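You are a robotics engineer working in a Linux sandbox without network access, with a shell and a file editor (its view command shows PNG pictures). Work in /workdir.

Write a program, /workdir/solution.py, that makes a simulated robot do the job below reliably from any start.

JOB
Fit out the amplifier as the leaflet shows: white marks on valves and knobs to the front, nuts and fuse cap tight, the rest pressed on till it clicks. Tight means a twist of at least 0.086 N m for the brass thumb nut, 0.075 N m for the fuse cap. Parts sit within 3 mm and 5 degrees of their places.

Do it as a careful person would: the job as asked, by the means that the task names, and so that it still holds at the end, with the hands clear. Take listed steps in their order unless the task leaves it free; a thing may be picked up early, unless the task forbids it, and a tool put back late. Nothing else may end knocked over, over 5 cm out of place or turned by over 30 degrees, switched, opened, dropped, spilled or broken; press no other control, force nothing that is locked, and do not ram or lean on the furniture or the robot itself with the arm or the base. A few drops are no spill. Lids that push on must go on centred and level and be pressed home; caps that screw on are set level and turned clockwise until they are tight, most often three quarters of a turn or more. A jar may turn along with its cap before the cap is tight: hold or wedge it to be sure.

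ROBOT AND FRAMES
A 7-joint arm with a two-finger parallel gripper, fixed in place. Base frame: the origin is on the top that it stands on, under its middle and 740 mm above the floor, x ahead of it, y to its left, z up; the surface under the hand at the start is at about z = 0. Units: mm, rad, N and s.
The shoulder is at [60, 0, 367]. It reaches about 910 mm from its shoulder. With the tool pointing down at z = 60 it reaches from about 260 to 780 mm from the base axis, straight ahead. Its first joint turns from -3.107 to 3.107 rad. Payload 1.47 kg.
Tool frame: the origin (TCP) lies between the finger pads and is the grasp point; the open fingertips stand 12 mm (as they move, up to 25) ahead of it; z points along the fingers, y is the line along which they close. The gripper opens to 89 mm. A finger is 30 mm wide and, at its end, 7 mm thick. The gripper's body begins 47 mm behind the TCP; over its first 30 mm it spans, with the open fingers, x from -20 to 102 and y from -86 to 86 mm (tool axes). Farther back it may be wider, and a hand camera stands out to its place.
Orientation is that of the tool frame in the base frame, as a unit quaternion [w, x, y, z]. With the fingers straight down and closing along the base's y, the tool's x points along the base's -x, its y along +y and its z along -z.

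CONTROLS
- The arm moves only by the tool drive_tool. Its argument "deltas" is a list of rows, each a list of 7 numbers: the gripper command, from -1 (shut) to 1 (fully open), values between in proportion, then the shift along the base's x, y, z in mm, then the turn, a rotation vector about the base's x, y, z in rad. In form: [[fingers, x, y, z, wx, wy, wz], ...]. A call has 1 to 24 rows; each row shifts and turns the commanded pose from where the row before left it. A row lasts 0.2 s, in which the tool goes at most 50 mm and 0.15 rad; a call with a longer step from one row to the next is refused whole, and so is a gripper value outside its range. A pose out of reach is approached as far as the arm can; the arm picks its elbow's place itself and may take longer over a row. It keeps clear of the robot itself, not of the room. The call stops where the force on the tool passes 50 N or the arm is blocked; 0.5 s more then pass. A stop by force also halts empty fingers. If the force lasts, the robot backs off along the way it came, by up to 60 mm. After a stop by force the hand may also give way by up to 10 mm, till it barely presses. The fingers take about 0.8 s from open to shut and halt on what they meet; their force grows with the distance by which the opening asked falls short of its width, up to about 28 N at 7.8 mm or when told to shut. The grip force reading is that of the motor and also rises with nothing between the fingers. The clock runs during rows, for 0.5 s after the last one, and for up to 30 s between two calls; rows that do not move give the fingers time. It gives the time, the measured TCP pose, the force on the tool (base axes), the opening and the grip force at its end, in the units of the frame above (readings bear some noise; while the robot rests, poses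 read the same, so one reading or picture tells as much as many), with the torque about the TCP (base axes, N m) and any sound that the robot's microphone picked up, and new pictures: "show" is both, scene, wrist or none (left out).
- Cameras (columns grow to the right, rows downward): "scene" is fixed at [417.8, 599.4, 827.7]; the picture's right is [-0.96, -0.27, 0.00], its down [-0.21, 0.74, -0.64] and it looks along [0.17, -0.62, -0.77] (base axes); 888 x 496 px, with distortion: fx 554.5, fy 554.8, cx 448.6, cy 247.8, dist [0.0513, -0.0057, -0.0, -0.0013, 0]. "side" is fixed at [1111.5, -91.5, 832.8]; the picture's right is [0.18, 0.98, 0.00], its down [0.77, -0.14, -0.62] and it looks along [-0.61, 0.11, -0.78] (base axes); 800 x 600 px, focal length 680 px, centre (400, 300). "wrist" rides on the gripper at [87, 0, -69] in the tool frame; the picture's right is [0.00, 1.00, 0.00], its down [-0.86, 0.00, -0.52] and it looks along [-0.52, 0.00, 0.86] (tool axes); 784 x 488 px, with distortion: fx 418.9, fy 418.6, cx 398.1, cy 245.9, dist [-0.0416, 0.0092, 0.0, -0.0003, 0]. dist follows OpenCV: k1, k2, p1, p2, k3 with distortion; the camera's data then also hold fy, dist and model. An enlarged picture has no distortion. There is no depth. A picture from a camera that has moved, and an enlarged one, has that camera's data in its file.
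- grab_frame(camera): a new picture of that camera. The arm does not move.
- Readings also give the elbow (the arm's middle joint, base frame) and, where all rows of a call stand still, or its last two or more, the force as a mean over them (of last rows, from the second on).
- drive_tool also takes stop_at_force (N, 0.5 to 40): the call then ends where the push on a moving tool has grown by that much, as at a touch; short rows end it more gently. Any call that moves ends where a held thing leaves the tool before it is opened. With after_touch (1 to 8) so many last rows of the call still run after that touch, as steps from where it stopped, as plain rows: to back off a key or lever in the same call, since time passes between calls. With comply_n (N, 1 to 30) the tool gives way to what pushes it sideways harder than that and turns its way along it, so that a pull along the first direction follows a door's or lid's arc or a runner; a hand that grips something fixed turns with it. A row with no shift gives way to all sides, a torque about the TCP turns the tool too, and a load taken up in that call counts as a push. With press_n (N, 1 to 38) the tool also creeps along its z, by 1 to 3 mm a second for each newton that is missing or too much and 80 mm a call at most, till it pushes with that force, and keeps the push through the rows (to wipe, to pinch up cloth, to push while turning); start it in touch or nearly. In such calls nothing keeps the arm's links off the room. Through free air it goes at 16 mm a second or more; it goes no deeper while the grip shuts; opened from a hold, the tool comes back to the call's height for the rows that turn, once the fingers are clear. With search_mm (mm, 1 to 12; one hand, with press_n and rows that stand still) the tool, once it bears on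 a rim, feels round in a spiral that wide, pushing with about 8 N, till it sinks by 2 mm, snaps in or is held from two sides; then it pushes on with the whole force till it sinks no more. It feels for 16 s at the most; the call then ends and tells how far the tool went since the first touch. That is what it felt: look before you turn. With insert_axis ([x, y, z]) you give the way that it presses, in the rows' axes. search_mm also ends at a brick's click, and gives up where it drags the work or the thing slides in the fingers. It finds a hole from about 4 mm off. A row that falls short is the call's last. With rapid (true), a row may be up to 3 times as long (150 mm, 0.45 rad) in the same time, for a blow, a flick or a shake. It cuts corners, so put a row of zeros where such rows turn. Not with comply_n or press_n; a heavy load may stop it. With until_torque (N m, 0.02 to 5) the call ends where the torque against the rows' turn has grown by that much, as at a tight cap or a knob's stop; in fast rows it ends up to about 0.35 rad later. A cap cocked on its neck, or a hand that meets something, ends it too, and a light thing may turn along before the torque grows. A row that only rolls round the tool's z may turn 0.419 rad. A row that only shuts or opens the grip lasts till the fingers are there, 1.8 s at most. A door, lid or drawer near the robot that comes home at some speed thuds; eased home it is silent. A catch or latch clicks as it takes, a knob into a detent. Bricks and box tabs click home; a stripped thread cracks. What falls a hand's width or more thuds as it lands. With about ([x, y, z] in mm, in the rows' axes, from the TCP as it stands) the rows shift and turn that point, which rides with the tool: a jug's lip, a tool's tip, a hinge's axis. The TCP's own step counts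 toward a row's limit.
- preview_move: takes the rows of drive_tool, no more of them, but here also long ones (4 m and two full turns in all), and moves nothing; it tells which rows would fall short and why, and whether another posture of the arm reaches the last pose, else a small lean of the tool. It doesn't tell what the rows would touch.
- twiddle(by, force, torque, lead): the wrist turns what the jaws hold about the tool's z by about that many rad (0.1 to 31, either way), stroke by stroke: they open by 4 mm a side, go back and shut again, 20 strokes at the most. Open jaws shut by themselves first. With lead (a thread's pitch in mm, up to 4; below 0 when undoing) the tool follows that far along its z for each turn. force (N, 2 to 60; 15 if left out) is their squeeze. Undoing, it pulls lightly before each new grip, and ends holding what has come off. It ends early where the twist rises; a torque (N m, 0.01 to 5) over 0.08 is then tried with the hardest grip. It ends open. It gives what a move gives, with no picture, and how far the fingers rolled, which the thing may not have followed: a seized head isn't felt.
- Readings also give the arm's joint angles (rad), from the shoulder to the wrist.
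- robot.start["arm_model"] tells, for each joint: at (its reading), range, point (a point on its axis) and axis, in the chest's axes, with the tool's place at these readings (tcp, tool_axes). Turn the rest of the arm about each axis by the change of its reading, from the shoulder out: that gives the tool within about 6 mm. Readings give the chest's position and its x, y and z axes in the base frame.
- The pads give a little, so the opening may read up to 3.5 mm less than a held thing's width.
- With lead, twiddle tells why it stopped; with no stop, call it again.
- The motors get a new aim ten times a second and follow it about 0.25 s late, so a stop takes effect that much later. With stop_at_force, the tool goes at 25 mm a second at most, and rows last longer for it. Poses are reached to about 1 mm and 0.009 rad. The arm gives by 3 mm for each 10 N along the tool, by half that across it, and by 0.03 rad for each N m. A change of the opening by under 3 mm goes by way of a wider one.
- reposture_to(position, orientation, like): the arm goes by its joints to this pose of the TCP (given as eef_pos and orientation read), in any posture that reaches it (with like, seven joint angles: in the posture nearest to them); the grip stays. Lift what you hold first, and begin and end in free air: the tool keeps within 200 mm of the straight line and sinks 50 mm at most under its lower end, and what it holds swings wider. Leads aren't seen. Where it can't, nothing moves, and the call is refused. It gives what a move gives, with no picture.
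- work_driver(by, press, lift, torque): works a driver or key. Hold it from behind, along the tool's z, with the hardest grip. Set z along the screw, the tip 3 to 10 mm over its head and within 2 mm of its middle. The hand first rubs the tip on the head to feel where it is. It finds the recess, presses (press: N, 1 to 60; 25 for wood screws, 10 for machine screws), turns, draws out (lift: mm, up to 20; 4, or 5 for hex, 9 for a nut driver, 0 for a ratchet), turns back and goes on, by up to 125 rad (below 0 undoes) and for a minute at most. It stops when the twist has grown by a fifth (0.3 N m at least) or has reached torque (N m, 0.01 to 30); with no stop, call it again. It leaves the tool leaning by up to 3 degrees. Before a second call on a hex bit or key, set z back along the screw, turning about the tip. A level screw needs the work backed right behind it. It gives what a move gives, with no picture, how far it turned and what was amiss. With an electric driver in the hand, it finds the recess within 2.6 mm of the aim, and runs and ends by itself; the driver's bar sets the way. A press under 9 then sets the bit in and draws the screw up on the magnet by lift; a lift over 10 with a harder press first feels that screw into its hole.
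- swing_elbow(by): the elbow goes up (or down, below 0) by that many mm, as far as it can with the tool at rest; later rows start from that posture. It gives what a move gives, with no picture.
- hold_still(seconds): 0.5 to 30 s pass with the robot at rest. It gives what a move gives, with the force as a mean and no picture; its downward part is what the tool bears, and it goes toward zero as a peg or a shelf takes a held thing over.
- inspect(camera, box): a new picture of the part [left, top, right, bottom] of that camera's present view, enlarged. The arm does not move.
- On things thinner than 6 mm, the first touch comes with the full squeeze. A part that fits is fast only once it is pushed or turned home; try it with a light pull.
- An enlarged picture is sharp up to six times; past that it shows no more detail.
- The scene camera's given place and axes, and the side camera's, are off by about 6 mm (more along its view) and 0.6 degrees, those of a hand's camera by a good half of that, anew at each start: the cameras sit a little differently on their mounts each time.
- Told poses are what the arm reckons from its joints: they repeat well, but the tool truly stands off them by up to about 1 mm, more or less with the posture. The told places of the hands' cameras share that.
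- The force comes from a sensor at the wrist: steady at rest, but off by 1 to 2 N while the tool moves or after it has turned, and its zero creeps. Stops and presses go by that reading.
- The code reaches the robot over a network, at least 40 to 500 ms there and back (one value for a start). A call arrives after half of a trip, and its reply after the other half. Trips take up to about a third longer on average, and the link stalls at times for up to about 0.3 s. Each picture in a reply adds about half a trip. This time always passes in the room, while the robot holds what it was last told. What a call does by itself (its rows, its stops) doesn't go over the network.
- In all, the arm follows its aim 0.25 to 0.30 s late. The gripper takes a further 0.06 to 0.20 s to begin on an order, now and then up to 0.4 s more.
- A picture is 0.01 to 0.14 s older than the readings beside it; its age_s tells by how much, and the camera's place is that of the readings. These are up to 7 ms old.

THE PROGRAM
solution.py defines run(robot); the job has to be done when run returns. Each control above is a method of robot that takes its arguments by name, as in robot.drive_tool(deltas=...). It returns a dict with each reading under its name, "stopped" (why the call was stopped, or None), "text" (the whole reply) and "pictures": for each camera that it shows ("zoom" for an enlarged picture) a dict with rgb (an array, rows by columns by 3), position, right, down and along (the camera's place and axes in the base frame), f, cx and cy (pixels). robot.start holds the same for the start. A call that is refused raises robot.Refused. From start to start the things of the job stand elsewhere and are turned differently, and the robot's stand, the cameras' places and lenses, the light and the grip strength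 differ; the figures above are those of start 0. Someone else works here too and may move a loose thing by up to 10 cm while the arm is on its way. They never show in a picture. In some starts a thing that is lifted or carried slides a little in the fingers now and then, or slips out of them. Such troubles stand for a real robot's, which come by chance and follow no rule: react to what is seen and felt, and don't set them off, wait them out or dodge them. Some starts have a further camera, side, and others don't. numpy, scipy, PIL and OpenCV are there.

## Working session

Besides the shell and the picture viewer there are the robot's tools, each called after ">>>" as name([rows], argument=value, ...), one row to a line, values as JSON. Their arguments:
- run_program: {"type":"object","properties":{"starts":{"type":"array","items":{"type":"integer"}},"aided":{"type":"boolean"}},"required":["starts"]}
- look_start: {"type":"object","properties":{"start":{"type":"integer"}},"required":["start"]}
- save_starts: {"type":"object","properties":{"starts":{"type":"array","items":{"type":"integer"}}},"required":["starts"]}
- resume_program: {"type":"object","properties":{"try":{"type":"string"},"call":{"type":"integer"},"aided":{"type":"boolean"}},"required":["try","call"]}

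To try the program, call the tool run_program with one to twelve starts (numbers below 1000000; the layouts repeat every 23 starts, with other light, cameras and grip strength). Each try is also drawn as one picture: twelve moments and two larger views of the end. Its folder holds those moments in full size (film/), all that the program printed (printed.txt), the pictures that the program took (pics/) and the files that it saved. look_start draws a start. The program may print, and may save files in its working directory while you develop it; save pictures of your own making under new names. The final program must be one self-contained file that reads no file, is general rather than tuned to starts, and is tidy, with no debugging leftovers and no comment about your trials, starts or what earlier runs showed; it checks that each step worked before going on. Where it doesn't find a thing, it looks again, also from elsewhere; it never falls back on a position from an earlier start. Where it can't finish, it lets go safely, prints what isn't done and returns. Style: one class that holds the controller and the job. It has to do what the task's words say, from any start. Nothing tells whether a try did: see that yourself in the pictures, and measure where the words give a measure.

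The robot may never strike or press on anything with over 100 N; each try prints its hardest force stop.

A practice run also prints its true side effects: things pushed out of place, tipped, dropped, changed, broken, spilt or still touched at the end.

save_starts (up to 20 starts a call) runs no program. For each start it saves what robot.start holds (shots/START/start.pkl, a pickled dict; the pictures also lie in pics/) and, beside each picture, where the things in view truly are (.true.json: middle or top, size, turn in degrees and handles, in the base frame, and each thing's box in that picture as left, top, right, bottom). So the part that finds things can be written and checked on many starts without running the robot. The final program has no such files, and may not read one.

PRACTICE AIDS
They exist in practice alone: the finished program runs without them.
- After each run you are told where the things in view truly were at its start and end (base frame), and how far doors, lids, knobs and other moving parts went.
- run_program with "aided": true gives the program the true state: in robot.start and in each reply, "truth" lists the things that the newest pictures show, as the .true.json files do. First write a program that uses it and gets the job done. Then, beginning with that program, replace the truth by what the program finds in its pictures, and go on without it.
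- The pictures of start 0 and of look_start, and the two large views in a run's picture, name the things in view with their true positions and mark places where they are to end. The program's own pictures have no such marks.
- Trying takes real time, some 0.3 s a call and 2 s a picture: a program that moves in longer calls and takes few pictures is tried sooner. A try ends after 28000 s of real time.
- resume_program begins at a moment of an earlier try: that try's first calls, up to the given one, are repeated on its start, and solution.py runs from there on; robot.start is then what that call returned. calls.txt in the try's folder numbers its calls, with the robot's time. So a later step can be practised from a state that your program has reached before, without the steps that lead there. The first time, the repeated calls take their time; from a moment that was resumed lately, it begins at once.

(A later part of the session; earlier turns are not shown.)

View /workdir/view/a.png

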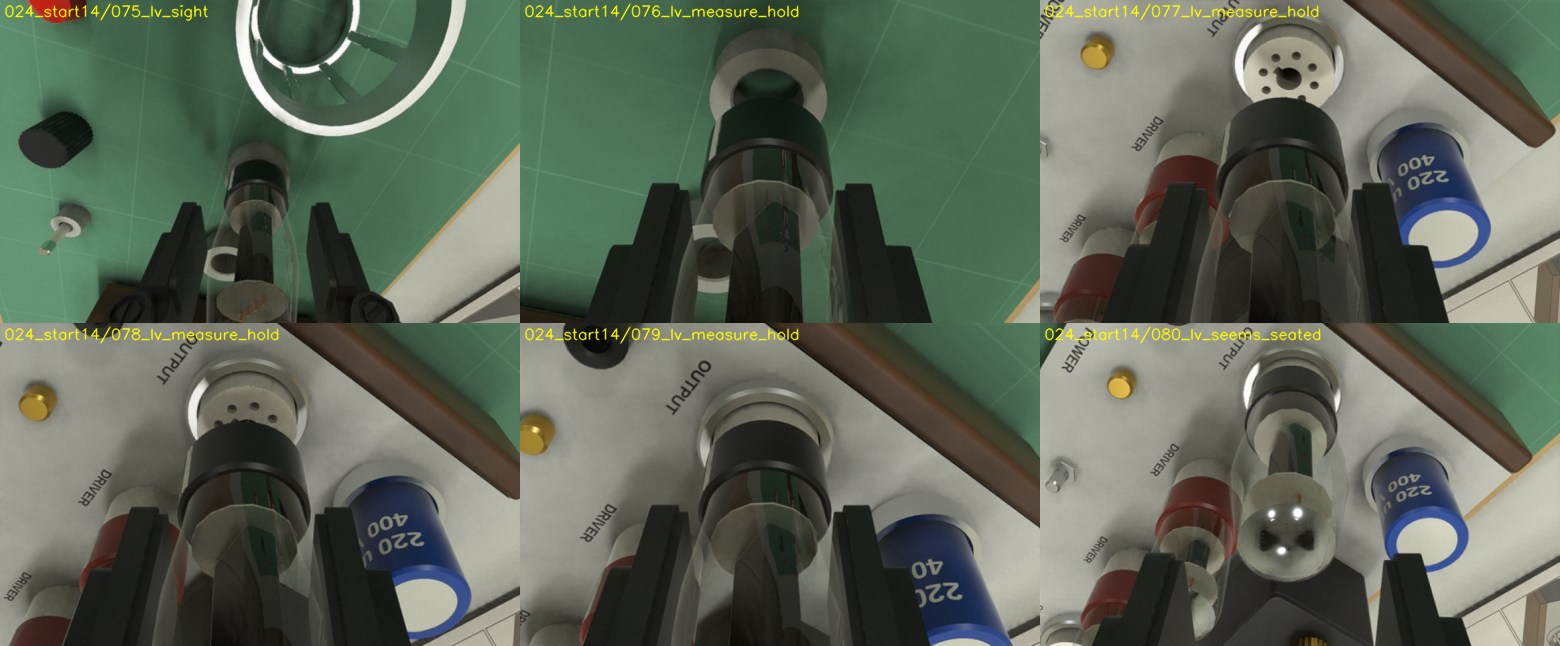

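```bash
cd /workdir && grep -l pop runs/*/trace.txt; for f in $(grep -l pop runs/01[6-9]*/trace.txt runs/02[014]*/trace.txt); do echo $f; grep -B2 -A1 pop $f | cut -c1-250; done | head -40; grep -B8 -A5 pop runs/024_start12/log.txt | cut -c1-200
```

```text
runs/024_start12/trace.txt
runs/024_start14/trace.txt
runs/024_start12/trace.txt
720 press_home t 880.9 n 4 g -1.00 [ 0.   0.  -5.4  0.   0.   0. ] {'stop_at_force': 8} p [576.9, -13.1, 90.6] F [-0.3, -0.1, 1.6] M [0.03, 0.05, -0.02] op 16.3 21.2 el [272.0, 82.9, 559.0] drive_tool q7 -0.873 ["stopped in row 4: the force on the to
721 press_home t 882.9 n 6 g -1.00 [ 0.   0.  -7.8  0.   0.   0. ] {'stop_at_force': 16} p [576.8, -13.1, 90.1] F [-1.2, 0.4, 1.4] M [0.02, -0.05, -0.02] op 16.3 20.6 el [271.8, 81.8, 559.0] drive_tool q7 -0.873 ['heard: snap', "stopped in row 6: the
722 release t 884.1 n 1 g -0.43 [0. 0. 0. 0. 0. 0.] {} p [577.0, -13.2, 90.1] F [0.0, 0.3, 0.1] M [-0.04, 0.01, 0.0] op 24.9 0.0 el [271.8, 81.8, 559.0] drive_tool q7 -0.873 ['heard: pop']
723  t 885.3 n 3 g -0.43 [ 0.   0.  23.5  0.   0.   0. ] {} p [576.7, -13.2, 113.5] F [-0.4, 0.3, 0.5] M [-0.03, -0.06, 0.02] op 24.9 0.0 el [262.0, 79.1, 571.1] drive_tool q7 -0.864 []
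--
764 insert/lower t 928.8 n 11 g -1.00 [ -0.42   0.33 -16.19   0.     0.    -0.  ] {'stop_at_force': 9} p [490.7, 72.2, 103.3] F [0.0, 0.1, 0.0] M [-0.01, 0.0, 0.0] op 21.7 21.0 el [201.1, 81.1, 616.2] drive_tool q7 -0.623 ["stopped in row 5: the forc
765 insert t 931.8 n 2 g -1.00 [0. 0. 0. 0. 0. 0.] {'press_n': 10, 'search_mm': 4, 'insert_axis': [0, 0, -1]} p [489.6, 72.2, 93.0] F [0.0, 0.5, 0.7] M [0.01, -0.12, -0.04] op 21.7 20.8 el [206.0, 82.9, 612.1] drive_tool q7 -0.637 ['the tool went sin
767 set_mark t 933.5 n 5 g -1.00 [0. 0. 5. 0. 0. 0.] {} p [489.5, 72.2, 98.2] F [-0.2, 0.1, 0.0] M [0.0, -0.04, 0.01] op 21.7 20.6 el [203.1, 81.2, 614.9] drive_tool q7 -0.63 ['heard: pop']
769 set_mark/align t 934.4 n 1 g -1.00 [-0.2  -0.24  0.12  0.   -0.01 -0.06] {} p [489.5, 72.2, 97.9] F [-0.1, -0.3, -0.2] M [0.03, -0.01, -0.02] op 21.7 21.2 el [203.1, 81.2, 614.9] drive_tool q7 -0.593 []
runs/024_start14/trace.txt
404 insert/align t 617.3 n 1 g -1.00 [ 0.98 -0.05 -2.96  0.    0.01  0.  ] {} p [563.6, -79.5, 150.7] F [0.0, -0.2, -0.5] M [0.04, 0.01, 0.01] op 31.6 28.2 el [211.9, -67.0, 614.0] drive_tool q7 0.129 []
405 insert/lower t 621.0 n 15 g -1.00 [ -0.08   0.29 -21.05  -0.     0.     0.  ] {'stop_at_force': 4} p [563.4, -78.5, 134.0] F [0.2, 2.1, -0.9] M [-0.47, -0.06, -0.02] op 31.6 28.3 el [220.0, -69.0, 608.0] drive_tool q7 0.152 ['heard: snap', "stopp
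407 release t 622.6 n 1 g -0.12 [0. 0. 0. 0. 0. 0.] {} p [563.7, -79.4, 134.5] F [-0.1, 0.2, 0.2] M [-0.05, -0.01, 0.0] op 39.6 0.1 el [220.0, -70.0, 608.0] drive_tool q7 0.141 ['heard: pop']
408  t 625.2 n 9 g -0.12 [ 0.  0. 69.  0.  0.  0.] {} p [563.6, -79.6, 204.3] F [0.0, 0.3, 0.0] M [-0.05, 0.0, 0.0] op 39.6 0.1 el [186.1, -53.0, 631.1] drive_tool q7 0.073 []
   lower 4.9 xy [-0.27 -0.49] [-0.6, -0.3, 0.7]
   hold [ 4.54 -0.18 30.76] tilt [-0.16 14.25  0.01] op 16.3 fit [ 0.    0.67  0.79 -1.27 -0.11  1.56] true-est [ 1.48  0.16 -3.09] yaw -15.7
   lower 3.2 xy [0.   0.09] [-0.3, 0.1, 0.6]
      ## 494, 1.857, 0.206, 0.836, -0.874] | elbow: [272.0, 82.9, 559.0] | joints allow a turn about the tool's z of: [4.363, -2.793] | the tool went since the first touch: [-1.5, -1.0, -4.3] | chest 
      # 719 t 879.6 the tool went since the first touch: [-1.5, -1.0, -4.3]
      # 719 t 879.6 stopped in row 2: it sank and bears again, or is held from two sides; the commanded pose is now the measured one
      # 721 t 882.9 heard: snap
   pressed [-0.9 -1.  -1.9] [-1.2, 0.4, 1.4]
      # 722 t 884.1 heard: pop
[724 t885]   seat (0.61 0) ([576.0, -14.0, 70.0], 30.0)
[724 t885] == large knob [  0. -54.   3.]
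   grasp [ 199.75 -106.85  -50.  ] turn 40.2 yaw 86 lean 0 cost 22
   hold [ 0.48 -0.29 27.88] tilt [-89.52   0.07   0.03] op 35.9 fit [ 0.    0.7   0.63  0.4   0.01 -0.3 ] true-est [ 0.46  0.01 -0.58] yaw -0.1
   hold [ 0.16  0.06 27.62] tilt [-89.36  -0.     0.03] op 35.9 fit [ 0.    0.71  0.69 -0.02  0.    0.03] true-est [ 0.27  0.61 -0.72] yaw 0.3
--
   hold [ 2.09 -0.07 29.8 ] tilt [-98.75   6.14  -0.04] op 21.7 fit [ 0.    0.61  0.61  0.47  0.   -0.34] true-est [ 1.06  0.54 -1.58] yaw -0.2
   lower 9.4 xy [ 0.59 -0.45] [0.0, 0.1, 0.0]
      ## 276, 0.567, -0.637] | elbow: [206.0, 82.9, 612.1] | joints allow a turn about the tool's z of: [4.189, -3.316] | the tool went since the first touch: [-1.2, 0.0, -10.5] | chest position: [0.0
      # 765 t 931.8 the tool went since the first touch: [-1.2, 0.0, -10.5]
      # 765 t 931.8 heard: snap
      # 765 t 931.8 stopped in row 2: it sank and bears again, or is held from two sides; the commanded pose is now the measured one
   pressed [-0.32 -0.26 -0.92] [0.0, 0.5, 0.7]
   hold [ 1.31 -0.23 29.78] tilt [-102.38    6.09   -0.02] op 21.7 fit [ 0.    0.6   0.75 -0.6   0.06  0.94] true-est [ 0.88  0.04 -1.86] yaw -0.4
      # 767 t 933.5 heard: pop
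   hold [ 0.73 -0.37 29.68] tilt [-102.27    5.2    -0.02] op 21.7 fit [ 0.    0.68  0.67  1.05  0.04 -0.53] true-est [ 1.36  0.25 -2.55] yaw -0.3
      # 770 t 936.2 heard: snap
   pressed [-1.81 -0.81 -0.86] [1.1, 0.3, -2.2]
   hold [ 0.82 -0.26 29.59] tilt [-102.81    4.57    0.01] op 21.7 fit [ 0.    0.67  0.7  -0.08  0.    0.08] true-est [ 1.31  0.11 -1.87] yaw -0.5
   mark 0.5
```

```bash
cd /workdir && cat > t31.py <<'E'
import glob,re,numpy as np
for fn in sorted(glob.glob('runs/02[14]_start*/trace.txt')):
    L=open(fn).read().splitlines(); out=[]
    for i,l in enumerate(L):
        if 'heard: snap' in l:
            g=lambda l,k:np.array(eval(re.search(r' %s (\[[^\]]*\])'%k,l).group(1)))
            j=next(j for j in range(i,len(L)) if ' release ' in L[j] and 'g -1.00' not in L[j])
            out.append('%.2f/%.1f'%(np.linalg.norm((g(l,'M')-g(L[j],'M'))[:2]),np.linalg.norm((g(l,'F')-g(L[j],'F'))[:2])))
    print(fn[5:16],' '.join(out))
E
python3 t31.py
```

```text
021_start10 0.05/1.0 0.09/1.2 0.05/0.6 0.05/0.8 0.04/0.9 0.03/0.6 0.03/2.1 0.08/0.8 0.06/0.5 0.09/0.4 0.09/0.1
021_start11 
021_start12 
021_start14 
021_start16 
021_start19 
021_start20 0.08/0.4 0.04/1.0 0.04/0.2 0.07/0.5 0.09/0.8 0.16/0.9 0.04/0.7 0.05/1.7 0.12/0.8 0.03/0.2 0.16/0.2
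021_start21 0.04/0.5 0.05/0.3 0.10/0.2 0.09/0.5 0.01/1.4 0.28/2.6 0.05/0.4 0.15/1.7 0.03/0.8 0.05/0.3 0.17/0.1
024_start11 0.03/0.1 0.06/0.4 0.17/0.4 0.08/0.4 0.02/1.5 0.09/0.2 0.09/0.8 0.01/1.3 0.06/0.7 0.00/1.1 0.12/0.4
024_start12 0.06/0.2 0.02/0.9 0.15/1.0 0.14/1.2 0.03/0.7 0.01/0.1 0.09/0.3 0.02/0.1 0.08/1.2 0.06/1.0 0.15/0.6 0.08/1.1
024_start14 0.04/0.1 0.04/0.5 0.11/1.2 0.04/0.9 0.42/1.9 0.19/2.1 0.08/1.0 0.04/1.4 0.08/0.5 0.02/0.6 0.04/0.1
024_start15 0.09/0.1 0.07/0.7 0.03/0.9 0.05/0.9 0.08/1.0 0.16/1.7 0.06/1.6 0.06/1.1 0.07/0.6 0.11/1.0 0.04/1.4
024_start16 0.08/0.3 0.08/0.9 0.03/3.0 0.08/0.9 0.13/1.6 0.11/1.3 0.08/1.6 0.07/1.5 0.04/0.1 0.04/0.9 0.17/0.8
024_start19 0.08/0.3 0.04/0.4 0.05/0.3 0.11/0.6 0.09/2.9 0.16/1.1 0.13/2.1 0.15/0.4 0.10/0.8
024_start21 0.04/0.4 0.03/0.4 0.05/1.4 0.04/0.5 0.01/2.1 0.09/0.6 0.05/1.2 0.04/0.2 0.06/0.7 0.04/0.0 0.13/0.4
024_start8/ 0.11/0.1 0.10/0.9 0.02/0.1 0.04/0.2 0.16/3.0 0.13/1.5 0.02/1.5 0.10/1.1 0.09/1.3 0.04/0.7 0.08/1.2
```

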